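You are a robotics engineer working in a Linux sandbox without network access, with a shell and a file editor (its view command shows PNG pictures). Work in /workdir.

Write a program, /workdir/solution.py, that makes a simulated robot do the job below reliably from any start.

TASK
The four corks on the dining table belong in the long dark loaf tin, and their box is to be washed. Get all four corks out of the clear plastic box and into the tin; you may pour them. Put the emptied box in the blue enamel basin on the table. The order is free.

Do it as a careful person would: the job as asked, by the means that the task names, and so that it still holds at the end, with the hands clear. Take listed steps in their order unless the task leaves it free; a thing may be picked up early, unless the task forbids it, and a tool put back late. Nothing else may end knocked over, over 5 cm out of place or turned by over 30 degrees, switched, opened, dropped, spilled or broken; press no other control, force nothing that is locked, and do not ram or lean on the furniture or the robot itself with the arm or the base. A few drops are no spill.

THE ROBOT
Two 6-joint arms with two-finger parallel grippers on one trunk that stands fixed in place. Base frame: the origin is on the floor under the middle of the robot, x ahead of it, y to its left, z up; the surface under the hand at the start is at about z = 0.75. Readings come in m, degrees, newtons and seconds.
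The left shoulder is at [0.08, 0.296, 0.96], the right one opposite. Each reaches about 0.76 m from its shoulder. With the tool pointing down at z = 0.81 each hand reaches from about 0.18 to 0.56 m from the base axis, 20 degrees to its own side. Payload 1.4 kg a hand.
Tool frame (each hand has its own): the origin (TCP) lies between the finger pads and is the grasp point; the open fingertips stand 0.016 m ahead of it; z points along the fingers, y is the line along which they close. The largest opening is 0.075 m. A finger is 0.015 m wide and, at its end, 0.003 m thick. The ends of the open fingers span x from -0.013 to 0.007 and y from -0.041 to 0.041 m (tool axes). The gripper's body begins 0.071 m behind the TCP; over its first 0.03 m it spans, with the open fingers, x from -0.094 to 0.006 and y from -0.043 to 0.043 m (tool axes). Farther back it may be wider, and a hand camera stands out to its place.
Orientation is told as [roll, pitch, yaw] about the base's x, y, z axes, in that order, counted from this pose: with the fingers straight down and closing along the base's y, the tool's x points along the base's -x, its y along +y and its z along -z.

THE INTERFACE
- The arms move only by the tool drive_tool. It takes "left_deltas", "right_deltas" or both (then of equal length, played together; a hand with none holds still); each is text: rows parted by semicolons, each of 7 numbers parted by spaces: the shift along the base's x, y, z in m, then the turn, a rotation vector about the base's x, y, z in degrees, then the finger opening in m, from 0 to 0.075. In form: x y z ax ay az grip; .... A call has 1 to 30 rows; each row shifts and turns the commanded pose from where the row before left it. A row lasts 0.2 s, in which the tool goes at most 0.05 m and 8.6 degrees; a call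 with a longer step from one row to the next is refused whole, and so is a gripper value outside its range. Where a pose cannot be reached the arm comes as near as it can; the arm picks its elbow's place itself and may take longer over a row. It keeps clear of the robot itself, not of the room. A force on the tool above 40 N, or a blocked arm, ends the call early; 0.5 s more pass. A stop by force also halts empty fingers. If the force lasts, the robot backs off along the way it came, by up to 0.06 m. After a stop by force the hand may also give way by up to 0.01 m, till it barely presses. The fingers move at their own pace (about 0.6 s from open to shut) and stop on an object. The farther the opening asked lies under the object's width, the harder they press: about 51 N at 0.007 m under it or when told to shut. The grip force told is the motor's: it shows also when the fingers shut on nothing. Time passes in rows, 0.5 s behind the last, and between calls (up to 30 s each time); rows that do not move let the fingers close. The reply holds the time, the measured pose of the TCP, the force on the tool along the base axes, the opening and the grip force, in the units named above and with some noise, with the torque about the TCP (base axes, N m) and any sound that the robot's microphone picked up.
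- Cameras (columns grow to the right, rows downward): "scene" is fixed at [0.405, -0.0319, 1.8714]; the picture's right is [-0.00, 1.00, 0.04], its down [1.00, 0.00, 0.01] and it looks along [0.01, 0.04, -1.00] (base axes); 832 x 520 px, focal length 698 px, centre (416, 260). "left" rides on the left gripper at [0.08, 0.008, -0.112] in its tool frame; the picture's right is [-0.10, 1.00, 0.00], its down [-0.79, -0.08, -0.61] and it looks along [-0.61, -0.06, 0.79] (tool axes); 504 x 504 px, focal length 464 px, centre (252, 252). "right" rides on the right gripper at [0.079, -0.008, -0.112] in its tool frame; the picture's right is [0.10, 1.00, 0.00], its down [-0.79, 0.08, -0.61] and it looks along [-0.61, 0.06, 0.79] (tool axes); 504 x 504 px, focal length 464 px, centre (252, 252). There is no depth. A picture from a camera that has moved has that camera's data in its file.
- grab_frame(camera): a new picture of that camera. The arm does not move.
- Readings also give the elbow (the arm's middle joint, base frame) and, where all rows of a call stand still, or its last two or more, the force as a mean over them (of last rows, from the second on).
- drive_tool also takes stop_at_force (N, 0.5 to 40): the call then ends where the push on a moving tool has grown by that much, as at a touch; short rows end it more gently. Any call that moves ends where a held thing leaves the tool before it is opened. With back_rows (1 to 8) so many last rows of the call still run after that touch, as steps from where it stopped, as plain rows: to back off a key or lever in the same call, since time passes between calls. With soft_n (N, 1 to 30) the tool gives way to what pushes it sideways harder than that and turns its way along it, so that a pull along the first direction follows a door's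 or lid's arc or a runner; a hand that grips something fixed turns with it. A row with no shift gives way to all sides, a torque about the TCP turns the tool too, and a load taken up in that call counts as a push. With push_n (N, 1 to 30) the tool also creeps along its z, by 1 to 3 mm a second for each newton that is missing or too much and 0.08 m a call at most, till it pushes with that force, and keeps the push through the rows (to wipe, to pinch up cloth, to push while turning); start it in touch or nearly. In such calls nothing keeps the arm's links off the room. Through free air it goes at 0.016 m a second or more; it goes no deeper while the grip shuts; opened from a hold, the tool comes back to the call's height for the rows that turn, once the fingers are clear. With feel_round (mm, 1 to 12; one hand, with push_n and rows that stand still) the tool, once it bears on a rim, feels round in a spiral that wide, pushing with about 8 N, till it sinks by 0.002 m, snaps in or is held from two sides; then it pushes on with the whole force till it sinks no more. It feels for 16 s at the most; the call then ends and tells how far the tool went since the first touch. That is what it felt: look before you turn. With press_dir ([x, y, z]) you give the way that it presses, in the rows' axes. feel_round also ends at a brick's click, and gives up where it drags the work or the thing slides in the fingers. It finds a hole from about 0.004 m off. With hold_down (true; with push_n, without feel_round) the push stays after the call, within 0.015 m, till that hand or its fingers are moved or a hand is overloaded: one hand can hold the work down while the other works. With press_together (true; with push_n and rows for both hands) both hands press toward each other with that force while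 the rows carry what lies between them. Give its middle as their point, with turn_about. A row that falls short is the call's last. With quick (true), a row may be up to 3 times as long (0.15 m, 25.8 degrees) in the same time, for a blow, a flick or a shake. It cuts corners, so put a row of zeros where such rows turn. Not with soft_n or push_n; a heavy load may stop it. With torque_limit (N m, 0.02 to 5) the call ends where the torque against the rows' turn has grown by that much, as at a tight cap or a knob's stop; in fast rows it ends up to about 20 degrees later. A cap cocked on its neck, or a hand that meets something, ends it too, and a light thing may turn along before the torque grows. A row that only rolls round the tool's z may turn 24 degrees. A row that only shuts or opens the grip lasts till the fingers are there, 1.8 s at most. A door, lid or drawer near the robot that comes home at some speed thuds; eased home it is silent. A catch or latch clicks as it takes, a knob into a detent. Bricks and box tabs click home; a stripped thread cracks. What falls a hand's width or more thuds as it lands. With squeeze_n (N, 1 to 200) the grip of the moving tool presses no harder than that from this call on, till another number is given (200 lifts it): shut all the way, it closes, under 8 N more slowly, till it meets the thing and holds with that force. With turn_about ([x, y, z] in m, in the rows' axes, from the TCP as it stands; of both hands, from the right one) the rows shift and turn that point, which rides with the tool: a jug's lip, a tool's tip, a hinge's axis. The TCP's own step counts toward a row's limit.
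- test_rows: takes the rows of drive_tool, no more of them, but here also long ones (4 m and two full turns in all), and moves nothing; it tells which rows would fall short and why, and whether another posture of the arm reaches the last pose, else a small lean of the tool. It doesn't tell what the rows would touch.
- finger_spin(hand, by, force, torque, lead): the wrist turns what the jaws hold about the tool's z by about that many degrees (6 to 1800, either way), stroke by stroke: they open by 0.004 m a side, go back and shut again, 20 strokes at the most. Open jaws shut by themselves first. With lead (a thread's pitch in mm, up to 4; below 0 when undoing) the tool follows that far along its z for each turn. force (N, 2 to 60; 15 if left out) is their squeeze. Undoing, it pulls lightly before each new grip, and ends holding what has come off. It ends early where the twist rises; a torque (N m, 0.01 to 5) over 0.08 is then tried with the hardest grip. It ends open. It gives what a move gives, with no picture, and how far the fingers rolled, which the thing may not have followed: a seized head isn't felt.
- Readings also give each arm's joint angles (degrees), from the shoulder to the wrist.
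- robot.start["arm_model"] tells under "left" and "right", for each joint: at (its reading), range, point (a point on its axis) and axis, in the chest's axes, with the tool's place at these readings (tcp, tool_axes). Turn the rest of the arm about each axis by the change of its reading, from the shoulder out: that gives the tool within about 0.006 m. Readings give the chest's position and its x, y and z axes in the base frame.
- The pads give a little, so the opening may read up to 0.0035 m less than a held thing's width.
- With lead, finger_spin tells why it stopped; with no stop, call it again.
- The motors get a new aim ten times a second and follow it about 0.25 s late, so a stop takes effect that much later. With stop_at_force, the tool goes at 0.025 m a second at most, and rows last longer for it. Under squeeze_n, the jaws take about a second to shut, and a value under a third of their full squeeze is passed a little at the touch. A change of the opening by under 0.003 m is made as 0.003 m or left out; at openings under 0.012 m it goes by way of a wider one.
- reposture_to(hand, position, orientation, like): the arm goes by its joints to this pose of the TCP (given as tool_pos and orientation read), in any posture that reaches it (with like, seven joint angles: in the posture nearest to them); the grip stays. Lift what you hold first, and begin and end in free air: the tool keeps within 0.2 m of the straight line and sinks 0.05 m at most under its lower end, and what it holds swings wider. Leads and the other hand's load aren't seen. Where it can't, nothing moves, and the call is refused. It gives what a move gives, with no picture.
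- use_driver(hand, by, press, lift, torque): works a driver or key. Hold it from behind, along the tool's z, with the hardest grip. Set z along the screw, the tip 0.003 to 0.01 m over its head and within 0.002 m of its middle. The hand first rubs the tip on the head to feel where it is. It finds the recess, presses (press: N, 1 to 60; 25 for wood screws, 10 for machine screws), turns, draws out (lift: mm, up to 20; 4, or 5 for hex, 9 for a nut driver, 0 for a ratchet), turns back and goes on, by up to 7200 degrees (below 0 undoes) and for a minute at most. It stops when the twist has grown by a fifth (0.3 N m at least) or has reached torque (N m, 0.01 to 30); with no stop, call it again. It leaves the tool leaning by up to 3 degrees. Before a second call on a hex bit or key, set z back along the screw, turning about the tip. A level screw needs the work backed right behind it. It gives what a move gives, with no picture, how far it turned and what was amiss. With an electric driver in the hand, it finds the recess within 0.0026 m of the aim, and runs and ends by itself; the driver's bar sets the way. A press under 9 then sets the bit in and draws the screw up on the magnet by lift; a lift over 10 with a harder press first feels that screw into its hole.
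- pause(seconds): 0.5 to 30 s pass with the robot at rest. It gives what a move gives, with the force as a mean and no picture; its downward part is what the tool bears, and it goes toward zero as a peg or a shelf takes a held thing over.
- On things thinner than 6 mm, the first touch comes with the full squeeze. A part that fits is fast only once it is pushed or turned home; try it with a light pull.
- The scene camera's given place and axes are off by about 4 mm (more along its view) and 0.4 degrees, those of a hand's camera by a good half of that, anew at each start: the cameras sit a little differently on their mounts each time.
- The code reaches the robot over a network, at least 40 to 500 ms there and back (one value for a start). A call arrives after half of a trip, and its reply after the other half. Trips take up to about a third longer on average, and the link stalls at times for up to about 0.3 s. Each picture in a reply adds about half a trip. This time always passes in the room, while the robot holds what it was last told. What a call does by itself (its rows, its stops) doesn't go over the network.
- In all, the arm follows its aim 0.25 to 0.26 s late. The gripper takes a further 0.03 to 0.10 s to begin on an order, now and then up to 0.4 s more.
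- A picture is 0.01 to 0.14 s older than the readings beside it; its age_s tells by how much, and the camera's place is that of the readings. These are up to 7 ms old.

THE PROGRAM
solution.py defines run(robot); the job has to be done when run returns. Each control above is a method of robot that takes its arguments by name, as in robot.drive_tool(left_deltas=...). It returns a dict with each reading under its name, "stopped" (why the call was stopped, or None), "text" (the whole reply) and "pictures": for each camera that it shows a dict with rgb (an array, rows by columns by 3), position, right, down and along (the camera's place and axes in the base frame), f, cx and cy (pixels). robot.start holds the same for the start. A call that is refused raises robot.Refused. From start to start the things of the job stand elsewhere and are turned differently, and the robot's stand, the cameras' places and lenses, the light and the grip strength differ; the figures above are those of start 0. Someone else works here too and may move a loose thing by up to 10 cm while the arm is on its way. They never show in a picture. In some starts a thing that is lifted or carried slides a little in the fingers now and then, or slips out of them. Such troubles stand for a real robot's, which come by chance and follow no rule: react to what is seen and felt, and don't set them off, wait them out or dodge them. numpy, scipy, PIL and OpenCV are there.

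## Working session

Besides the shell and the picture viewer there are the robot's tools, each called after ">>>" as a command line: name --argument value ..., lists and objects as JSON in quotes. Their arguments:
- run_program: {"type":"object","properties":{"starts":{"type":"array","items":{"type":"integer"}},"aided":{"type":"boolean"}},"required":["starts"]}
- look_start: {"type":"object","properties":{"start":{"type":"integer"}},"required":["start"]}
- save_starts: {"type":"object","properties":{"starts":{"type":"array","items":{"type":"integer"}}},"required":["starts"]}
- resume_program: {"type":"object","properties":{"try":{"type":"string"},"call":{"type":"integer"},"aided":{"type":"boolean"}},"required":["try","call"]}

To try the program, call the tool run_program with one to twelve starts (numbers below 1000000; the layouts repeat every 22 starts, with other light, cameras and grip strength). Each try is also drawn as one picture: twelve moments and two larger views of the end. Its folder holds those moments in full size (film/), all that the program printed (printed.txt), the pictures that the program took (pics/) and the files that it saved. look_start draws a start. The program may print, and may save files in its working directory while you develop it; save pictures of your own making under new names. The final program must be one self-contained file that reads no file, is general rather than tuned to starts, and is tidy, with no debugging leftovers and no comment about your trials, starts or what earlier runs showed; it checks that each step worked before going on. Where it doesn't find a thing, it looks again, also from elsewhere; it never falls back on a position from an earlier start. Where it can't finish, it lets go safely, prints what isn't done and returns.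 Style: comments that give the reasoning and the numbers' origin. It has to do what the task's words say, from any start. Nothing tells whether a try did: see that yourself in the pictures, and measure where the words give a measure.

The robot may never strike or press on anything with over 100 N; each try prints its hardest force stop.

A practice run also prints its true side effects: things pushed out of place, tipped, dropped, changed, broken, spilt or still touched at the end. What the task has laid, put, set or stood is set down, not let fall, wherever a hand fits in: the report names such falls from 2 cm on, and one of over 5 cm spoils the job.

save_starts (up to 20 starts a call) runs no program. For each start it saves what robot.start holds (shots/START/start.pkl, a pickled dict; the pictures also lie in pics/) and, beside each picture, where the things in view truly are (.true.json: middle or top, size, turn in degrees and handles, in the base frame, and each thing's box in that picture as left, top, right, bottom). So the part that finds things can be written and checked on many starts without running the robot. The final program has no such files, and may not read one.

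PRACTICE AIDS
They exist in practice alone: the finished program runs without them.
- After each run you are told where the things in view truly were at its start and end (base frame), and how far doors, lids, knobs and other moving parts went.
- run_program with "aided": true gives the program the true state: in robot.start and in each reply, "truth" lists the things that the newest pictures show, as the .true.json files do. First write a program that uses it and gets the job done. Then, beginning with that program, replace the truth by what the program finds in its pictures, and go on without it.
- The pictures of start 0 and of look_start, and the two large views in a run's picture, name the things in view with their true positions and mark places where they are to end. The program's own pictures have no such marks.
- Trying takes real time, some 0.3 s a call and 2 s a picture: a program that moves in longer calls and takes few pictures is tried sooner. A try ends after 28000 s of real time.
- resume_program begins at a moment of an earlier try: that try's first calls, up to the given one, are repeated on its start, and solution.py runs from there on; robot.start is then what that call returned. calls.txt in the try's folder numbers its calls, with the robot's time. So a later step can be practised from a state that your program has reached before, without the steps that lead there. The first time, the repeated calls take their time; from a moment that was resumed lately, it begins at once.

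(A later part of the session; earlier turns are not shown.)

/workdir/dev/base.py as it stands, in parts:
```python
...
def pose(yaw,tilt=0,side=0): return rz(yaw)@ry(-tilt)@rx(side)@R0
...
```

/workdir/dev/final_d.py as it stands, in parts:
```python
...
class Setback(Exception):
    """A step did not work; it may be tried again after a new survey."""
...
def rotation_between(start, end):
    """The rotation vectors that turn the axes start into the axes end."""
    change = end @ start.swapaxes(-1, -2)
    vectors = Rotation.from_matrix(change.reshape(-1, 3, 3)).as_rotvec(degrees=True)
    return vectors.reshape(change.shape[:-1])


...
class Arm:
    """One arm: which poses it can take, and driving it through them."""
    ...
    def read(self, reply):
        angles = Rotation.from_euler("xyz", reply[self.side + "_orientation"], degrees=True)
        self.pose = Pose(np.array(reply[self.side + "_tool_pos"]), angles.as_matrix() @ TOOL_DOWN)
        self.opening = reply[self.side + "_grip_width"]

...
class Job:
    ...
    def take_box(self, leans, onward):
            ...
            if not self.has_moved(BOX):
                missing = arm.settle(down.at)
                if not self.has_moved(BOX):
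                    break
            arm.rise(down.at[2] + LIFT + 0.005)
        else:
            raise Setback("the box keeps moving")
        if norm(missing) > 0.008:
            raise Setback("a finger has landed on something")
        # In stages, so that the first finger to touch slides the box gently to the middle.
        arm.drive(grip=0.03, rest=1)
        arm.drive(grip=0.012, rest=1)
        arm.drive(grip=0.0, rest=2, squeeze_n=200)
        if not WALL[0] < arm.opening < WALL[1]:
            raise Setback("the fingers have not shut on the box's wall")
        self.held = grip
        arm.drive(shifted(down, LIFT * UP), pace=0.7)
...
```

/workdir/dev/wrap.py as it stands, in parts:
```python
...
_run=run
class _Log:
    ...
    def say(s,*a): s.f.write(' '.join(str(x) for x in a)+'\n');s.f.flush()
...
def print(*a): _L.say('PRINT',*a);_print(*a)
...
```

>>> run_program --starts '[99011,99012,99013,99014,99015,99016,99017,99018,99019,99020,99021]'

```text
start 99011: the program ran to its end; ended at 109 s after 48 calls; force stops 0; side effects: none; picture: runs/036_start99011/film.png
truly, at the start (base frame, m): cork middle [0.45, 0.01, 0.768], turned 90.0 degrees; loaf tin middle [0.442, -0.18, 0.785], turned 100.0 degrees; cork middle [0.45, 0.07, 0.768], turned 90.0 degrees; cork middle [0.39, 0.01, 0.768], turned 90.0 degrees; cork middle [0.39, 0.07, 0.768], turned 90.0 degrees; food box middle [0.42, 0.04, 0.785], turned 90.0 degrees; enamel basin middle [0.44, 0.3, 0.786], turned 90.0 degrees; pepper shaker middle [0.6, -0.21, 0.792], turned 90.0 degrees
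truly, at the end (base frame, m): cork middle [0.43, -0.221, 0.768], turned -31.0 degrees; loaf tin middle [0.442, -0.18, 0.785], turned 100.0 degrees; cork middle [0.441, -0.269, 0.768], turned -62.0 degrees; cork middle [0.455, -0.244, 0.768], turned -125.0 degrees; cork middle [0.489, -0.255, 0.768], turned -2.0 degrees; food box middle [0.437, 0.296, 0.809], turned 112.0 degrees; enamel basin middle [0.44, 0.3, 0.786], turned 90.0 degrees; napkin middle [0.36, -0.55, 0.752], its own corners [[0.436, -0.627, 0.751], [0.437, -0.62, 0.752], [0.431, -0.622, 0.753], [0.43, -0.623, 0.754]], 26% lying open; fork middle [0.5, -0.53, 0.752], turned 90.0 degrees
Done: the corks are in the tin and the box is in the basin.

start 99012: the program ran to its end; ended at 109 s after 47 calls; force stops 0; side effects: none; picture: runs/036_start99012/film.png
truly, at the start (base frame, m): cork middle [0.45, 0.06, 0.768], turned 90.0 degrees; loaf tin middle [0.316, -0.163, 0.785], turned 128.0 degrees; cork middle [0.45, 0.12, 0.768], turned 90.0 degrees; cork middle [0.39, 0.06, 0.768], turned 90.0 degrees; cork middle [0.39, 0.12, 0.768], turned 90.0 degrees; food box middle [0.42, 0.09, 0.785], turned 90.0 degrees; enamel basin middle [0.44, 0.35, 0.786], turned 90.0 degrees; pepper shaker middle [0.6, -0.16, 0.792], turned 90.0 degrees; salt shaker middle [0.6, -0.22, 0.792], turned 90.0 degrees
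truly, at the end (base frame, m): cork middle [0.299, -0.132, 0.768], turned -30.0 degrees; loaf tin middle [0.316, -0.163, 0.785], turned 128.0 degrees; cork middle [0.298, -0.092, 0.768], turned 81.0 degrees; cork middle [0.267, -0.136, 0.768], turned -71.0 degrees; cork middle [0.282, -0.164, 0.768], turned -81.0 degrees; food box middle [0.441, 0.358, 0.809], turned 88.0 degrees; enamel basin middle [0.44, 0.35, 0.786], turned 90.0 degrees; napkin middle [0.36, -0.5, 0.752], its own corners [[0.436, -0.577, 0.751], [0.437, -0.57, 0.752], [0.431, -0.572, 0.753], [0.43, -0.573, 0.754]], 26% lying open; fork middle [0.5, -0.48, 0.752], turned 90.0 degrees
Done: the corks are in the tin and the box is in the basin.

start 99013: the program ran to its end; ended at 135 s after 60 calls; force stops 0; side effects: none; picture: runs/036_start99013/film.png
truly, at the start (base frame, m): cork middle [0.5, 0.06, 0.768], turned 90.0 degrees; loaf tin middle [0.393, -0.139, 0.785], turned -96.0 degrees; cork middle [0.5, 0.12, 0.768], turned 90.0 degrees; cork middle [0.44, 0.06, 0.768], turned 90.0 degrees; cork middle [0.44, 0.12, 0.768], turned 90.0 degrees; food box middle [0.47, 0.09, 0.785], turned 90.0 degrees; enamel basin middle [0.49, 0.35, 0.786], turned 90.0 degrees
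truly, at the end (base frame, m): cork middle [0.423, -0.156, 0.768], turned -180.0 degrees; loaf tin middle [0.393, -0.139, 0.785], turned -96.0 degrees; cork middle [0.405, -0.23, 0.768], turned 33.0 degrees; cork middle [0.421, -0.191, 0.768], turned 145.0 degrees; cork middle [0.383, -0.207, 0.768], turned 28.0 degrees; food box middle [0.499, 0.346, 0.809], turned 100.0 degrees; enamel basin middle [0.492, 0.348, 0.786], turned 91.0 degrees; napkin middle [0.41, -0.5, 0.752], its own corners [[0.486, -0.577, 0.751], [0.487, -0.57, 0.752], [0.481, -0.572, 0.753], [0.48, -0.573, 0.754]], 26% lying open; fork middle [0.55, -0.48, 0.752], turned 90.0 degrees
Setback: a finger has landed on something.
Done: the corks are in the tin and the box is in the basin.

start 99014: the program ran to its end; ended at 112 s after 48 calls; force stops 0; side effects: none; picture: runs/036_start99014/film.png
truly, at the start (base frame, m): cork middle [0.55, 0.01, 0.768], turned 90.0 degrees; loaf tin middle [0.426, -0.284, 0.785], turned -13.0 degrees; cork middle [0.55, 0.07, 0.768], turned 90.0 degrees; cork middle [0.49, 0.01, 0.768], turned 90.0 degrees; cork middle [0.49, 0.07, 0.768], turned 90.0 degrees; food box middle [0.52, 0.04, 0.785], turned 90.0 degrees; enamel basin middle [0.54, 0.3, 0.786], turned 90.0 degrees
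truly, at the end (base frame, m): cork middle [0.459, -0.276, 0.768], turned 65.0 degrees; loaf tin middle [0.426, -0.284, 0.785], turned -13.0 degrees; cork middle [0.379, -0.287, 0.768], turned -140.0 degrees; cork middle [0.463, -0.315, 0.768], turned 6.0 degrees; cork middle [0.499, -0.324, 0.768], turned -123.0 degrees; food box middle [0.539, 0.302, 0.809], turned 90.0 degrees; enamel basin middle [0.54, 0.3, 0.786], turned 90.0 degrees; napkin middle [0.46, -0.55, 0.752], its own corners [[0.536, -0.627, 0.751], [0.537, -0.62, 0.752], [0.532, -0.622, 0.753], [0.53, -0.623, 0.754]], 26% lying open
Done: the corks are in the tin and the box is in the basin.

start 99015: the program ran to its end; ended at 118 s after 49 calls; force stops 0; side effects: none; picture: runs/036_start99015/film.png
truly, at the start (base frame, m): cork middle [0.45, 0.06, 0.768], turned 90.0 degrees; loaf tin middle [0.382, -0.221, 0.785], turned 62.0 degrees; cork middle [0.45, 0.12, 0.768], turned 90.0 degrees; cork middle [0.39, 0.06, 0.768], turned 90.0 degrees; cork middle [0.39, 0.12, 0.768], turned 90.0 degrees; food box middle [0.42, 0.09, 0.785], turned 90.0 degrees; enamel basin middle [0.44, 0.35, 0.786], turned 90.0 degrees; pepper shaker middle [0.6, -0.16, 0.792], turned 90.0 degrees; salt shaker middle [0.6, -0.22, 0.792], turned 90.0 degrees
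truly, at the end (base frame, m): cork middle [0.344, -0.237, 0.768], turned -11.0 degrees; loaf tin middle [0.382, -0.221, 0.785], turned 62.0 degrees; cork middle [0.4, -0.259, 0.768], turned -10.0 degrees; cork middle [0.314, -0.287, 0.768], turned 160.0 degrees; cork middle [0.372, -0.253, 0.768], turned 20.0 degrees; food box middle [0.437, 0.342, 0.809], turned 122.0 degrees; enamel basin middle [0.44, 0.35, 0.786], turned 90.0 degrees; napkin middle [0.36, -0.5, 0.752], its own corners [[0.436, -0.577, 0.751], [0.437, -0.57, 0.752], [0.431, -0.572, 0.753], [0.43, -0.573, 0.754]], 26% lying open; fork middle [0.5, -0.48, 0.752], turned 90.0 degrees
Done: the corks are in the tin and the box is in the basin.

start 99016: the program ran to its end; ended at 106 s after 46 calls; force stops 0; side effects: none; picture: runs/036_start99016/film.png
truly, at the start (base frame, m): cork middle [0.5, -0.04, 0.768], turned 90.0 degrees; loaf tin middle [0.431, -0.301, 0.785], turned 105.0 degrees; cork middle [0.5, 0.02, 0.768], turned 90.0 degrees; cork middle [0.44, -0.04, 0.768], turned 90.0 degrees; cork middle [0.44, 0.02, 0.768], turned 90.0 degrees; food box middle [0.47, -0.01, 0.785], turned 90.0 degrees; enamel basin middle [0.49, 0.25, 0.786], turned 90.0 degrees
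truly, at the end (base frame, m): cork middle [0.378, -0.222, 0.768], turned -106.0 degrees; loaf tin middle [0.431, -0.301, 0.785], turned 105.0 degrees; cork middle [0.398, -0.276, 0.768], turned -113.0 degrees; cork middle [0.442, -0.23, 0.768], turned -107.0 degrees; cork middle [0.411, -0.232, 0.768], turned 8.0 degrees; food box middle [0.495, 0.247, 0.809], turned 92.0 degrees; enamel basin middle [0.49, 0.25, 0.786], turned 90.0 degrees; napkin middle [0.41, -0.6, 0.752], its own corners [[0.486, -0.677, 0.751], [0.487, -0.67, 0.752], [0.481, -0.672, 0.753], [0.48, -0.673, 0.754]], 26% lying open; fork middle [0.55, -0.58, 0.752], turned 90.0 degrees
Done: the corks are in the tin and the box is in the basin.

start 99017: the program ran to its end; ended at 106 s after 48 calls; force stops 0; side effects: none; picture: runs/036_start99017/film.png
truly, at the start (base frame, m): cork middle [0.45, 0.01, 0.768], turned 90.0 degrees; loaf tin middle [0.399, -0.194, 0.785], turned -133.0 degrees; cork middle [0.45, 0.07, 0.768], turned 90.0 degrees; cork middle [0.39, 0.01, 0.768], turned 90.0 degrees; cork middle [0.39, 0.07, 0.768], turned 90.0 degrees; food box middle [0.42, 0.04, 0.785], turned 90.0 degrees; enamel basin middle [0.44, 0.3, 0.786], turned 90.0 degrees; pepper shaker middle [0.6, -0.21, 0.792], turned 90.0 degrees
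truly, at the end (base frame, m): cork middle [0.357, -0.217, 0.768], turned -43.0 degrees; loaf tin middle [0.399, -0.194, 0.785], turned -133.0 degrees; cork middle [0.44, -0.181, 0.768], turned 21.0 degrees; cork middle [0.36, -0.265, 0.768], turned 70.0 degrees; cork middle [0.387, -0.214, 0.768], turned 58.0 degrees; food box middle [0.443, 0.293, 0.809], turned 111.0 degrees; enamel basin middle [0.44, 0.3, 0.786], turned 90.0 degrees; napkin middle [0.36, -0.55, 0.752], its own corners [[0.436, -0.627, 0.751], [0.437, -0.62, 0.752], [0.431, -0.622, 0.753], [0.43, -0.623, 0.754]], 26% lying open; fork middle [0.5, -0.53, 0.752], turned 90.0 degrees
Done: the corks are in the tin and the box is in the basin.

start 99018: the program ran to its end; ended at 110 s after 48 calls; force stops 0; side effects: none; picture: runs/036_start99018/film.png
truly, at the start (base frame, m): cork middle [0.5, 0.06, 0.768], turned 90.0 degrees; loaf tin middle [0.437, -0.102, 0.785], turned 1.0 degrees; cork middle [0.5, 0.12, 0.768], turned 90.0 degrees; cork middle [0.44, 0.06, 0.768], turned 90.0 degrees; cork middle [0.44, 0.12, 0.768], turned 90.0 degrees; food box middle [0.47, 0.09, 0.785], turned 90.0 degrees; enamel basin middle [0.49, 0.35, 0.786], turned 90.0 degrees
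truly, at the end (base frame, m): cork middle [0.48, -0.128, 0.768], turned 92.0 degrees; loaf tin middle [0.437, -0.102, 0.785], turned 1.0 degrees; cork middle [0.46, -0.094, 0.768], turned 46.0 degrees; cork middle [0.431, -0.097, 0.768], turned 35.0 degrees; cork middle [0.395, -0.129, 0.768], turned 29.0 degrees; food box middle [0.498, 0.349, 0.809], turned 103.0 degrees; enamel basin middle [0.49, 0.35, 0.786], turned 90.0 degrees; napkin middle [0.41, -0.5, 0.752], its own corners [[0.486, -0.577, 0.751], [0.487, -0.57, 0.752], [0.481, -0.572, 0.753], [0.48, -0.573, 0.754]], 26% lying open; fork middle [0.55, -0.48, 0.752], turned 90.0 degrees
Done: the corks are in the tin and the box is in the basin.

start 99019: the program ran to its end; ended at 114 s after 46 calls; force stops 0; side effects: none; picture: runs/036_start99019/film.png
truly, at the start (base frame, m): cork middle [0.5, -0.04, 0.768], turned 90.0 degrees; loaf tin middle [0.48, -0.324, 0.785], turned -86.0 degrees; cork middle [0.5, 0.02, 0.768], turned 90.0 degrees; cork middle [0.44, -0.04, 0.768], turned 90.0 degrees; cork middle [0.44, 0.02, 0.768], turned 90.0 degrees; food box middle [0.47, -0.01, 0.785], turned 90.0 degrees; enamel basin middle [0.49, 0.25, 0.786], turned 90.0 degrees; pepper shaker middle [0.65, -0.26, 0.792], turned 90.0 degrees; salt shaker middle [0.65, -0.32, 0.792], turned 90.0 degrees
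truly, at the end (base frame, m): cork middle [0.457, -0.368, 0.768], turned -17.0 degrees; loaf tin middle [0.48, -0.324, 0.785], turned -86.0 degrees; cork middle [0.513, -0.411, 0.768], turned 148.0 degrees; cork middle [0.48, -0.412, 0.768], turned 18.0 degrees; cork middle [0.491, -0.368, 0.768], turned -33.0 degrees; food box middle [0.493, 0.243, 0.809], turned 93.0 degrees; enamel basin middle [0.49, 0.25, 0.786], turned 90.0 degrees; napkin middle [0.41, -0.6, 0.752], its own corners [[0.486, -0.677, 0.751], [0.487, -0.67, 0.752], [0.482, -0.672, 0.753], [0.48, -0.673, 0.754]], 26% lying open; fork middle [0.55, -0.58, 0.752], turned 90.0 degrees
Done: the corks are in the tin and the box is in the basin.

start 99020: the program ran to its end; ended at 107 s after 48 calls; force stops 0; side effects: none; picture: runs/036_start99020/film.png
truly, at the start (base frame, m): cork middle [0.5, 0.01, 0.768], turned 90.0 degrees; loaf tin middle [0.399, -0.183, 0.785], turned 91.0 degrees; cork middle [0.5, 0.07, 0.768], turned 90.0 degrees; cork middle [0.44, 0.01, 0.768], turned 90.0 degrees; cork middle [0.44, 0.07, 0.768], turned 90.0 degrees; food box middle [0.47, 0.04, 0.785], turned 90.0 degrees; enamel basin middle [0.49, 0.3, 0.786], turned 90.0 degrees
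truly, at the end (base frame, m): cork middle [0.398, -0.17, 0.768], turned -128.0 degrees; loaf tin middle [0.399, -0.183, 0.785], turned 91.0 degrees; cork middle [0.429, -0.186, 0.768], turned 35.0 degrees; cork middle [0.422, -0.264, 0.768], turned 62.0 degrees; cork middle [0.401, -0.227, 0.768], turned 156.0 degrees; food box middle [0.49, 0.305, 0.809], turned 87.0 degrees; enamel basin middle [0.49, 0.3, 0.786], turned 90.0 degrees; napkin middle [0.41, -0.55, 0.752], its own corners [[0.486, -0.627, 0.751], [0.487, -0.62, 0.752], [0.481, -0.622, 0.753], [0.48, -0.623, 0.754]], 26% lying open; fork middle [0.55, -0.53, 0.752], turned 90.0 degrees
Done: the corks are in the tin and the box is in the basin.

start 99021: the program ran to its end; ended at 112 s after 46 calls; force stops 0; side effects: none; picture: runs/036_start99021/film.png
truly, at the start (base frame, m): cork middle [0.55, 0.01, 0.768], turned 90.0 degrees; loaf tin middle [0.452, -0.246, 0.785], turned 156.0 degrees; cork middle [0.55, 0.07, 0.768], turned 90.0 degrees; cork middle [0.49, 0.01, 0.768], turned 90.0 degrees; cork middle [0.49, 0.07, 0.768], turned 90.0 degrees; food box middle [0.52, 0.04, 0.785], turned 90.0 degrees; enamel basin middle [0.54, 0.3, 0.786], turned 90.0 degrees
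truly, at the end (base frame, m): cork middle [0.536, -0.249, 0.768], turned 46.0 degrees; loaf tin middle [0.452, -0.246, 0.785], turned 156.0 degrees; cork middle [0.516, -0.267, 0.768], turned 31.0 degrees; cork middle [0.408, -0.262, 0.768], turned 62.0 degrees; cork middle [0.474, -0.256, 0.768], turned -40.0 degrees; food box middle [0.54, 0.302, 0.809], turned 77.0 degrees; enamel basin middle [0.54, 0.3, 0.786], turned 90.0 degrees; napkin middle [0.46, -0.55, 0.752], its own corners [[0.536, -0.627, 0.751], [0.537, -0.62, 0.752], [0.532, -0.622, 0.753], [0.53, -0.623, 0.754]], 26% lying open
Done: the corks are in the tin and the box is in the basin.
```

```bash
cd /workdir && python - <<'E'
import numpy as np
D={
0:((0.476,-0.185,49),[(0.449,-0.205),(0.509,-0.18),(0.428,-0.258),(0.489,-0.213)],(0.489,0.355),(0.49,0.35)),
1:((0.444,-0.312,9),[(0.391,-0.332),(0.506,-0.329),(0.359,-0.332),(0.501,-0.271)],(0.537,0.247),(0.54,0.25)),
2:((0.383,-0.192,-161),[(0.353,-0.175),(0.445,-0.204),(0.302,-0.239),(0.308,-0.208)],(0.495,0.296),(0.49,0.3)),
3:((0.432,-0.296,91),[(0.41,-0.298),(0.41,-0.235),(0.438,-0.288),(0.403,-0.206)],(0.486,0.303),(0.49,0.3)),
4:((0.46,-0.306,-111),[(0.508,-0.264),(0.468,-0.28),(0.52,-0.236),(0.492,-0.223)],(0.537,0.242),(0.54,0.25)),
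5:((0.362,-0.2,38),[(0.43,-0.138),(0.428,-0.184),(0.358,-0.208),(0.32,-0.21)],(0.489,0.305),(0.49,0.3)),
6:((0.424,-0.242,-122),[(0.47,-0.205),(0.411,-0.243),(0.442,-0.221),(0.377,-0.264)],(0.447,0.296),(0.44,0.3)),
7:((0.46,-0.287,177),[(0.387,-0.306),(0.439,-0.283),(0.458,-0.315),(0.545,-0.281)],(0.537,0.357),(0.54,0.35)),
8:((0.409,-0.361,-60),[(0.406,-0.413),(0.383,-0.364),(0.468,-0.396),(0.442,-0.445)],(0.489,0.245),(0.49,0.25)),
9:((0.413,-0.2,52),[(0.42,-0.24),(0.452,-0.2),(0.394,-0.256),(0.374,-0.285)],(0.438,0.307),(0.44,0.301)),
10:((0.363,-0.153,-122),[(0.396,-0.078),(0.357,-0.2),(0.371,-0.09),(0.349,-0.164)],(0.486,0.35),(0.49,0.35)),
11:((0.442,-0.18,100),[(0.43,-0.221),(0.441,-0.269),(0.455,-0.244),(0.489,-0.255)],(0.437,0.296),(0.44,0.3)),
12:((0.316,-0.163,128),[(0.299,-0.132),(0.298,-0.092),(0.267,-0.136),(0.282,-0.164)],(0.441,0.358),(0.44,0.35)),
13:((0.393,-0.139,-96),[(0.423,-0.156),(0.405,-0.23),(0.421,-0.191),(0.383,-0.207)],(0.499,0.346),(0.492,0.348)),
14:((0.426,-0.284,-13),[(0.459,-0.276),(0.379,-0.287),(0.463,-0.315),(0.499,-0.324)],(0.539,0.302),(0.54,0.3)),
15:((0.382,-0.221,62),[(0.344,-0.237),(0.4,-0.259),(0.314,-0.287),(0.372,-0.253)],(0.437,0.342),(0.44,0.35)),
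16:((0.431,-0.301,105),[(0.378,-0.222),(0.398,-0.276),(0.442,-0.23),(0.411,-0.232)],(0.495,0.247),(0.49,0.25)),
17:((0.399,-0.194,-133),[(0.357,-0.217),(0.44,-0.181),(0.36,-0.265),(0.387,-0.214)],(0.443,0.293),(0.44,0.3)),
18:((0.437,-0.102,1),[(0.48,-0.128),(0.46,-0.094),(0.431,-0.097),(0.395,-0.129)],(0.498,0.349),(0.49,0.35)),
19:((0.48,-0.324,-86),[(0.457,-0.368),(0.513,-0.411),(0.48,-0.412),(0.491,-0.368)],(0.493,0.243),(0.49,0.25)),
20:((0.399,-0.183,91),[(0.398,-0.17),(0.429,-0.186),(0.422,-0.264),(0.401,-0.227)],(0.49,0.305),(0.49,0.3)),
21:((0.452,-0.246,156),[(0.536,-0.249),(0.516,-0.267),(0.408,-0.262),(0.474,-0.256)],(0.54,0.302),(0.54,0.3)),
}
ok=0;w=np.zeros(3)
for s,((x,y,a),c,b,ba) in D.items():
    a=np.radians(a);R=np.array([[np.cos(a),-np.sin(a)],[np.sin(a),np.cos(a)]])
    l=np.abs((np.array(c)-[x,y])@R).max(0);o=np.hypot(b[0]-ba[0],b[1]-ba[1])
    ok+=(l<[0.115,0.055]).all() and o<0.02;w=np.maximum(w,[*l,o])
print(ok,'of',len(D),'worst along/across/box offset',w.round(3))
E
sed -n 26,60p runs/036_start99013/calls.txt | tr '\n' ';'; ls runs/036_start99013/pics | grep png | tr '\n' ' '
```

```text
22 of 22 worst along/across/box offset [0.092 0.034 0.009]
26 60.4 s drive_tool;27 60.6 s grab_frame;28 64.2 s drive_tool;29 64.4 s grab_frame;30 71.4 s drive_tool;31 73.3 s drive_tool;32 76.6 s drive_tool;33 81.3 s drive_tool;34 81.5 s grab_frame;35 84.6 s drive_tool;36 84.8 s grab_frame;37 87.9 s drive_tool;38 89.0 s drive_tool;39 90.6 s drive_tool;40 93.0 s drive_tool;41 99.8 s drive_tool;42 101.5 s drive_tool;43 101.7 s grab_frame;44 108.3 s drive_tool;45 109.6 s drive_tool;46 109.9 s grab_frame;47 112.2 s drive_tool;48 112.4 s grab_frame;49 113.9 s drive_tool;50 115.2 s drive_tool;51 116.7 s drive_tool;52 119.0 s drive_tool;53 122.0 s drive_tool;54 122.2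 s grab_frame;55 124.7 s drive_tool;56 126.0 s drive_tool;57 127.7 s drive_tool;58 129.8 s drive_tool;59 134.3 s drive_tool;60 134.5 s grab_frame;000_left.png 000_right.png 000_scene.png 004_scene.png 009_scene.png 012_scene.png 017_scene.png 022_scene.png 025_scene.png 032_scene.png 034_scene.png 041_scene.png 043_scene.png 052_scene.png 056_scene.png 058_scene.png 065_scene.png 072_scene.png 
```

View /workdir/runs/036_start99013/film.png

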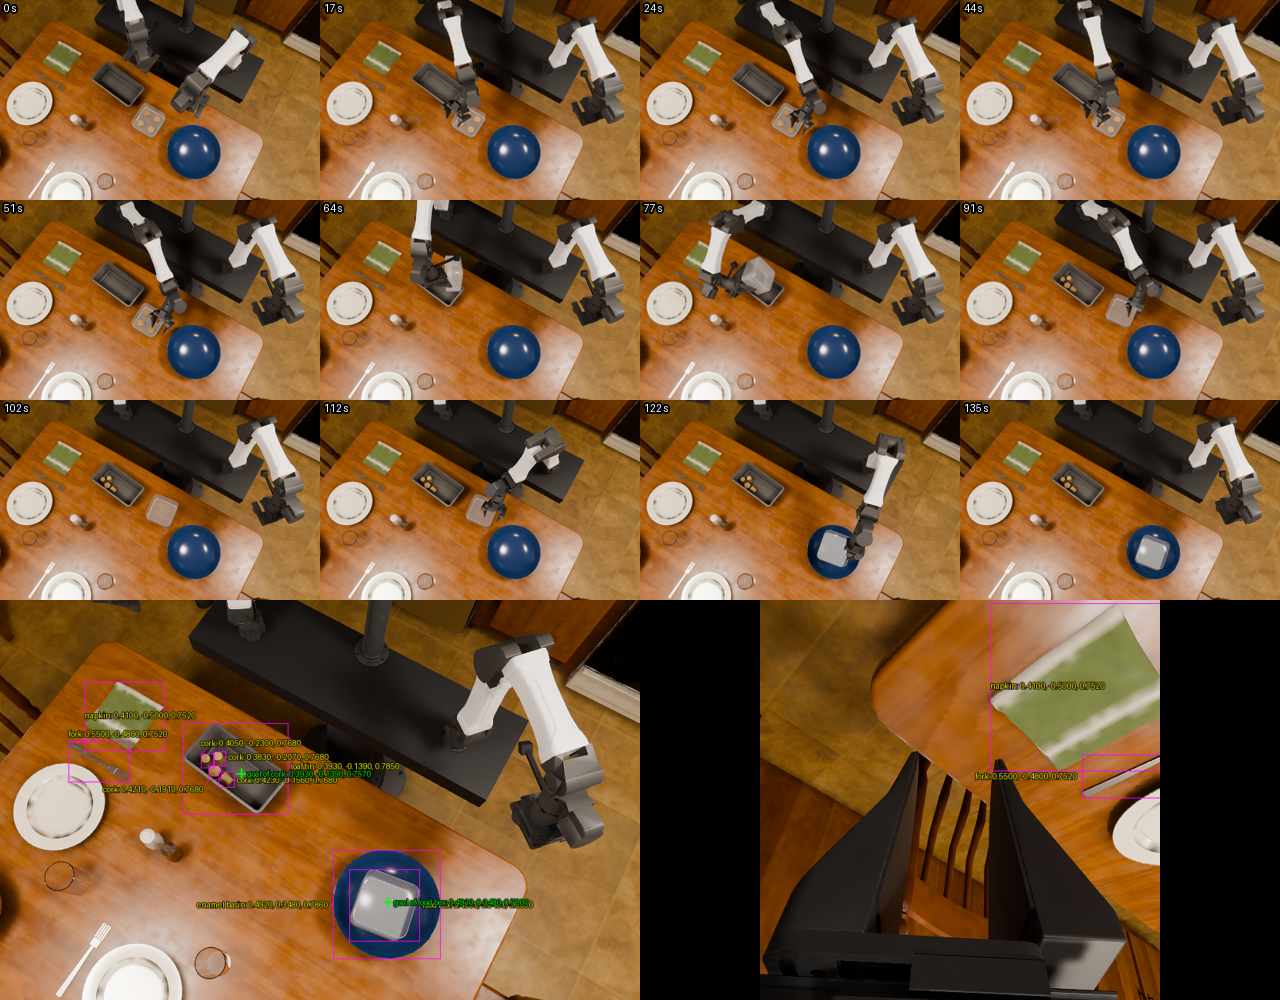

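```bash
cd /workdir && cat > dev/x8.py <<'E'

# ======== experiment: log the approaches to the box, stop once it is lifted
class _Done(Exception): pass
def _stop(self,firm=True): raise _Done()
Job.check_hold=_stop
_settle=Arm.settle
def _settle2(self,at):
    m=_settle(self,at)
    _L.say('      aim',(self.aim.at*1000).round(),'pose',(self.pose.at*1000).round(),'turn off',rotation_between(self.aim.axes,self.pose.axes).round(1),'joints',_L.last[self.side+'_joint angles'])
    self.robot.grab_frame(camera=self.side)
    return m
Arm.settle=_settle2
def devrun(r):
    try: _run(r)
    except _Done: pass
E
cat dev/final_d.py dev/wrap.py dev/x8.py > solution.py && python -c "import solution"
```

```text
(no output)
```

>>> run_program --starts '[99013]' --aided true

```text
start 99013: the program ran to its end; ended at 57 s after 26 calls; force stops 0; side effects: food box is still touched; picture: runs/037_start99013/film.png
truly, at the start (base frame, m): cork middle [0.5, 0.06, 0.768], turned 90.0 degrees; loaf tin middle [0.393, -0.139, 0.785], turned -96.0 degrees; cork middle [0.5, 0.12, 0.768], turned 90.0 degrees; cork middle [0.44, 0.06, 0.768], turned 90.0 degrees; cork middle [0.44, 0.12, 0.768], turned 90.0 degrees; food box middle [0.47, 0.09, 0.785], turned 90.0 degrees; enamel basin middle [0.49, 0.35, 0.786], turned 90.0 degrees
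truly, at the end (base frame, m): cork middle [0.493, 0.06, 0.869], turned 87.0 degrees; loaf tin middle [0.393, -0.139, 0.785], turned -96.0 degrees; cork middle [0.495, 0.119, 0.871], turned 87.0 degrees; cork middle [0.433, 0.062, 0.871], turned 87.0 degrees; cork middle [0.436, 0.122, 0.873], turned 88.0 degrees; food box middle [0.464, 0.09, 0.888], turned 87.0 degrees; enamel basin middle [0.49, 0.35, 0.786], turned 90.0 degrees; tumbler middle [0.81, 0.08, 0.808], turned 90.0 degrees; pepper shaker middle [0.65, -0.16, 0.792], turned 90.0 degrees; salt shaker middle [0.65, -0.22, 0.792], turned 90.0 degrees
Setback: a finger has landed on something.
```

```bash
cd /workdir && cp dev/final_d.py solution.py && md5sum solution.py && cut -c1-250 runs/037_start99013/log.txt | grep -v "corks_in"; ls runs/037_start99013/pics | grep png
```

```text
f74c4af6918b4386b73f30ea7b8c085c  solution.py
  4.9 r free_hands/park/travel [ 219 -491 1022] F [2.8, -1.1, 1.6] w 0.075   
        T co(500,60,768|90,0) ti(393,-139,785|-96,0) co(500,120,768|90,0) co(440,60,768|90,0) co(440,120,768|90,0) bo(470,90,785|90,0) ba(490,350,786|90,0)
  8.4 l free_hands/park/travel [ 220  492 1021] F [1.7, -0.4, 0.1] w 0.075   
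        T co(500,60,768|90,0) ti(393,-139,785|-96,0) co(500,120,768|90,0) co(440,60,768|90,0) co(440,120,768|90,0) bo(470,90,785|90,0) ba(490,350,786|90,0)
      pic 0 scene survey
      = find basin(501,345,820|0 fit 1.00)
      = find tin(401,-142,820|84 fit 1.00)
      = find box(478,85,820|-0 fit 1.00)
      = find box(459,317,844|31 fit 0.49)
      = choose_grip grip(right yaw -0 side -1 lean 60)
 17.3 r pour/take_box/travel [532  50 940] F [-8.1, -9.9, -2.6] w 0.06   
        T co(500,60,768|90,0) ti(393,-139,785|-96,0) co(500,120,768|90,0) co(440,60,768|90,0) co(440,120,768|90,0) bo(470,90,785|90,0) ba(490,350,786|90,0)
 19.0 r pour/take_box/travel [486 149 936] F [-5.7, -12.3, -2.7] w 0.06   
        T co(500,60,768|90,0) ti(393,-139,785|-96,0) co(500,120,768|90,0) co(440,60,768|90,0) co(440,120,768|90,0) bo(470,90,785|90,0) ba(490,350,786|90,0)
 20.3 r pour/take_box [486 148 892] F [0.4, 1.2, 1.5] w 0.06   
        T co(500,60,768|90,0) ti(393,-139,785|-96,0) co(500,120,768|90,0) co(440,60,768|90,0) co(440,120,768|90,0) bo(470,90,785|90,0) ba(490,350,786|90,0)
      pic 1 scene pour/take_box/has_moved
      = find box(479,83,820|-2 fit 0.91)
 22.9 r pour/take_box/_settle2/settle [491 152 803] F [-4.8, -7.4, 1.7] w 0.06   
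        T co(500,60,768|90,0) ti(393,-139,785|-96,0) co(500,120,768|90,0) co(440,60,768|90,0) co(440,120,768|90,0) bo(470,90,785|90,0) ba(490,350,786|90,0)
 24.1 r pour/take_box/_settle2/settle [488 148 797] F [3.8, 8.6, -2.3] w 0.06   
        T co(500,60,768|90,0) ti(393,-139,785|-96,0) co(500,120,768|90,0) co(440,60,768|90,0) co(440,120,768|90,0) bo(470,90,785|90,0) ba(490,350,786|90,0)
      = settle [ 0  1 10]
      aim [489. 147. 801.] pose [488. 148. 797.] turn off [-0.2  0.2 -0.2] joints [55.7, 65.6, 0.0, 60.6, 10.3, 136.2, 37.0]
      pic 2 right pour/take_box/_settle2
      pic 3 scene pour/take_box/has_moved
      = find box(478,84,820|-2 fit 0.91)
PRINT Setback: a finger has landed on something.
 27.1 r free_hands/park/rise [488 146 929] F [1.3, 1.1, -2.6] w 0.06   
        T co(500,60,768|90,0) ti(393,-139,785|-96,0) co(500,120,768|90,0) co(440,60,768|90,0) co(440,120,768|90,0) bo(470,90,785|90,0) ba(490,350,786|90,0)
 33.8 r free_hands/park/travel [ 302 -480 1002] F [4.6, -2.1, 0.8] w 0.06   
        T co(500,60,768|90,0) ti(393,-139,785|-96,0) co(500,120,768|90,0) co(440,60,768|90,0) co(440,120,768|90,0) bo(470,90,785|90,0) ba(490,350,786|90,0)
 35.5 r free_hands/park/travel [ 222 -492 1020] F [2.7, -0.9, 1.0] w 0.06   
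        T co(500,60,768|90,0) ti(393,-139,785|-96,0) co(500,120,768|90,0) co(440,60,768|90,0) co(440,120,768|90,0) bo(470,90,785|90,0) ba(490,350,786|90,0)
      pic 4 scene survey
      = find basin(501,345,820|0 fit 1.00)
      = find tin(401,-142,820|84 fit 1.00)
      = find box(478,85,820|-0 fit 1.00)
      = find box(459,316,844|32 fit 0.49)
      = choose_grip grip(right yaw -0 side -1 lean 60)
 44.1 r pour/take_box/travel [533  49 939] F [0.2, -1.1, 0.7] w 0.06   
        T co(500,60,768|90,0) ti(393,-139,785|-96,0) co(500,120,768|90,0) co(440,60,768|90,0) co(440,120,768|90,0) bo(470,90,785|90,0) ba(490,350,786|90,0)
 45.8 r pour/take_box/travel [486 148 933] F [-6.8, -14.6, -1.9] w 0.06   
        T co(500,60,768|90,0) ti(393,-139,785|-96,0) co(500,120,768|90,0) co(440,60,768|90,0) co(440,120,768|90,0) bo(470,90,785|90,0) ba(490,350,786|90,0)
 47.1 r pour/take_box [487 151 888] F [-0.1, 1.1, 1.5] w 0.06   
        T co(500,60,768|90,0) ti(393,-139,785|-96,0) co(500,120,768|90,0) co(440,60,768|90,0) co(440,120,768|90,0) bo(470,90,785|90,0) ba(490,350,786|90,0)
      pic 5 scene pour/take_box/has_moved
      = find box(478,83,820|0 fit 0.91)
 49.6 r pour/take_box/_settle2/settle [489 151 809] F [-0.1, 0.2, 1.9] w 0.06   
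        T co(500,60,768|90,0) ti(393,-139,785|-96,0) co(500,120,768|90,0) co(440,60,768|90,0) co(440,120,768|90,0) bo(470,90,785|90,0) ba(490,350,786|90,0)
      = settle [-1 -2 -2]
      aim [490. 147. 801.] pose [489. 151. 809.] turn off [ 0.8 -0.2  0.2] joints [55.7, 64.3, 0.0, 61.0, 10.1, 135.8, 36.9]
      pic 6 right pour/take_box/_settle2
      pic 7 scene pour/take_box/has_moved
      = find box(478,84,820|88 fit 0.91)
 51.6 r pour/take_box [489 150 808] F [0.1, 1.8, 2.0] w 0.03   
        T co(500,60,768|90,0) ti(393,-139,785|-96,0) co(500,120,768|90,0) co(440,60,768|90,0) co(440,120,768|90,0) bo(470,90,785|90,0) ba(490,350,786|90,0)
 52.9 r pour/take_box [490 151 808] F [-0.7, 0.8, 1.4] w 0.012   
        T co(500,60,768|90,0) ti(393,-139,785|-96,0) co(500,120,768|90,0) co(440,60,768|90,0) co(440,120,768|90,0) bo(470,90,785|90,0) ba(490,350,786|90,0)
 54.4 r pour/take_box [491 147 810] F [-0.5, -1.5, 3.6] w 0.0023   
        T co(500,60,769|88,1) ti(393,-139,785|-96,0) co(501,120,770|88,1) co(440,61,769|88,1) co(442,121,770|88,1) bo(470,90,787|88,1) ba(490,350,786|90,0)
 57.0 r pour/take_box [486 146 914] F [0.6, -0.5, -2.6] w 0.0021   
        T co(493,60,869|87,3) ti(393,-139,785|-96,0) co(495,119,871|87,3) co(433,62,871|87,3) co(436,122,873|88,3) bo(464,90,888|87,3) ba(490,350,786|90,0)
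000_left.png
000_right.png
000_scene.png
004_scene.png
009_scene.png
012_right.png
013_scene.png
018_scene.png
023_scene.png
025_right.png
026_scene.png
```

```bash
cd /workdir && python - <<'E'
s=open('dev/final_d.py').read()
old='raise Setback("a finger has landed on something")'
assert s.count(old)==1
open('dev/final_e.py','w').write(s.replace(old,'''raise Setback("the hand has not come to its place at the box's wall")'''))
E
diff dev/final_d.py dev/final_e.py; cp dev/final_e.py solution.py && python -c "import solution" && md5sum solution.py
```

```text
781c781
<             raise Setback("a finger has landed on something")
---
>             raise Setback("the hand has not come to its place at the box's wall")
612c3041583b28630ae83e739bc2d81a  solution.py
```

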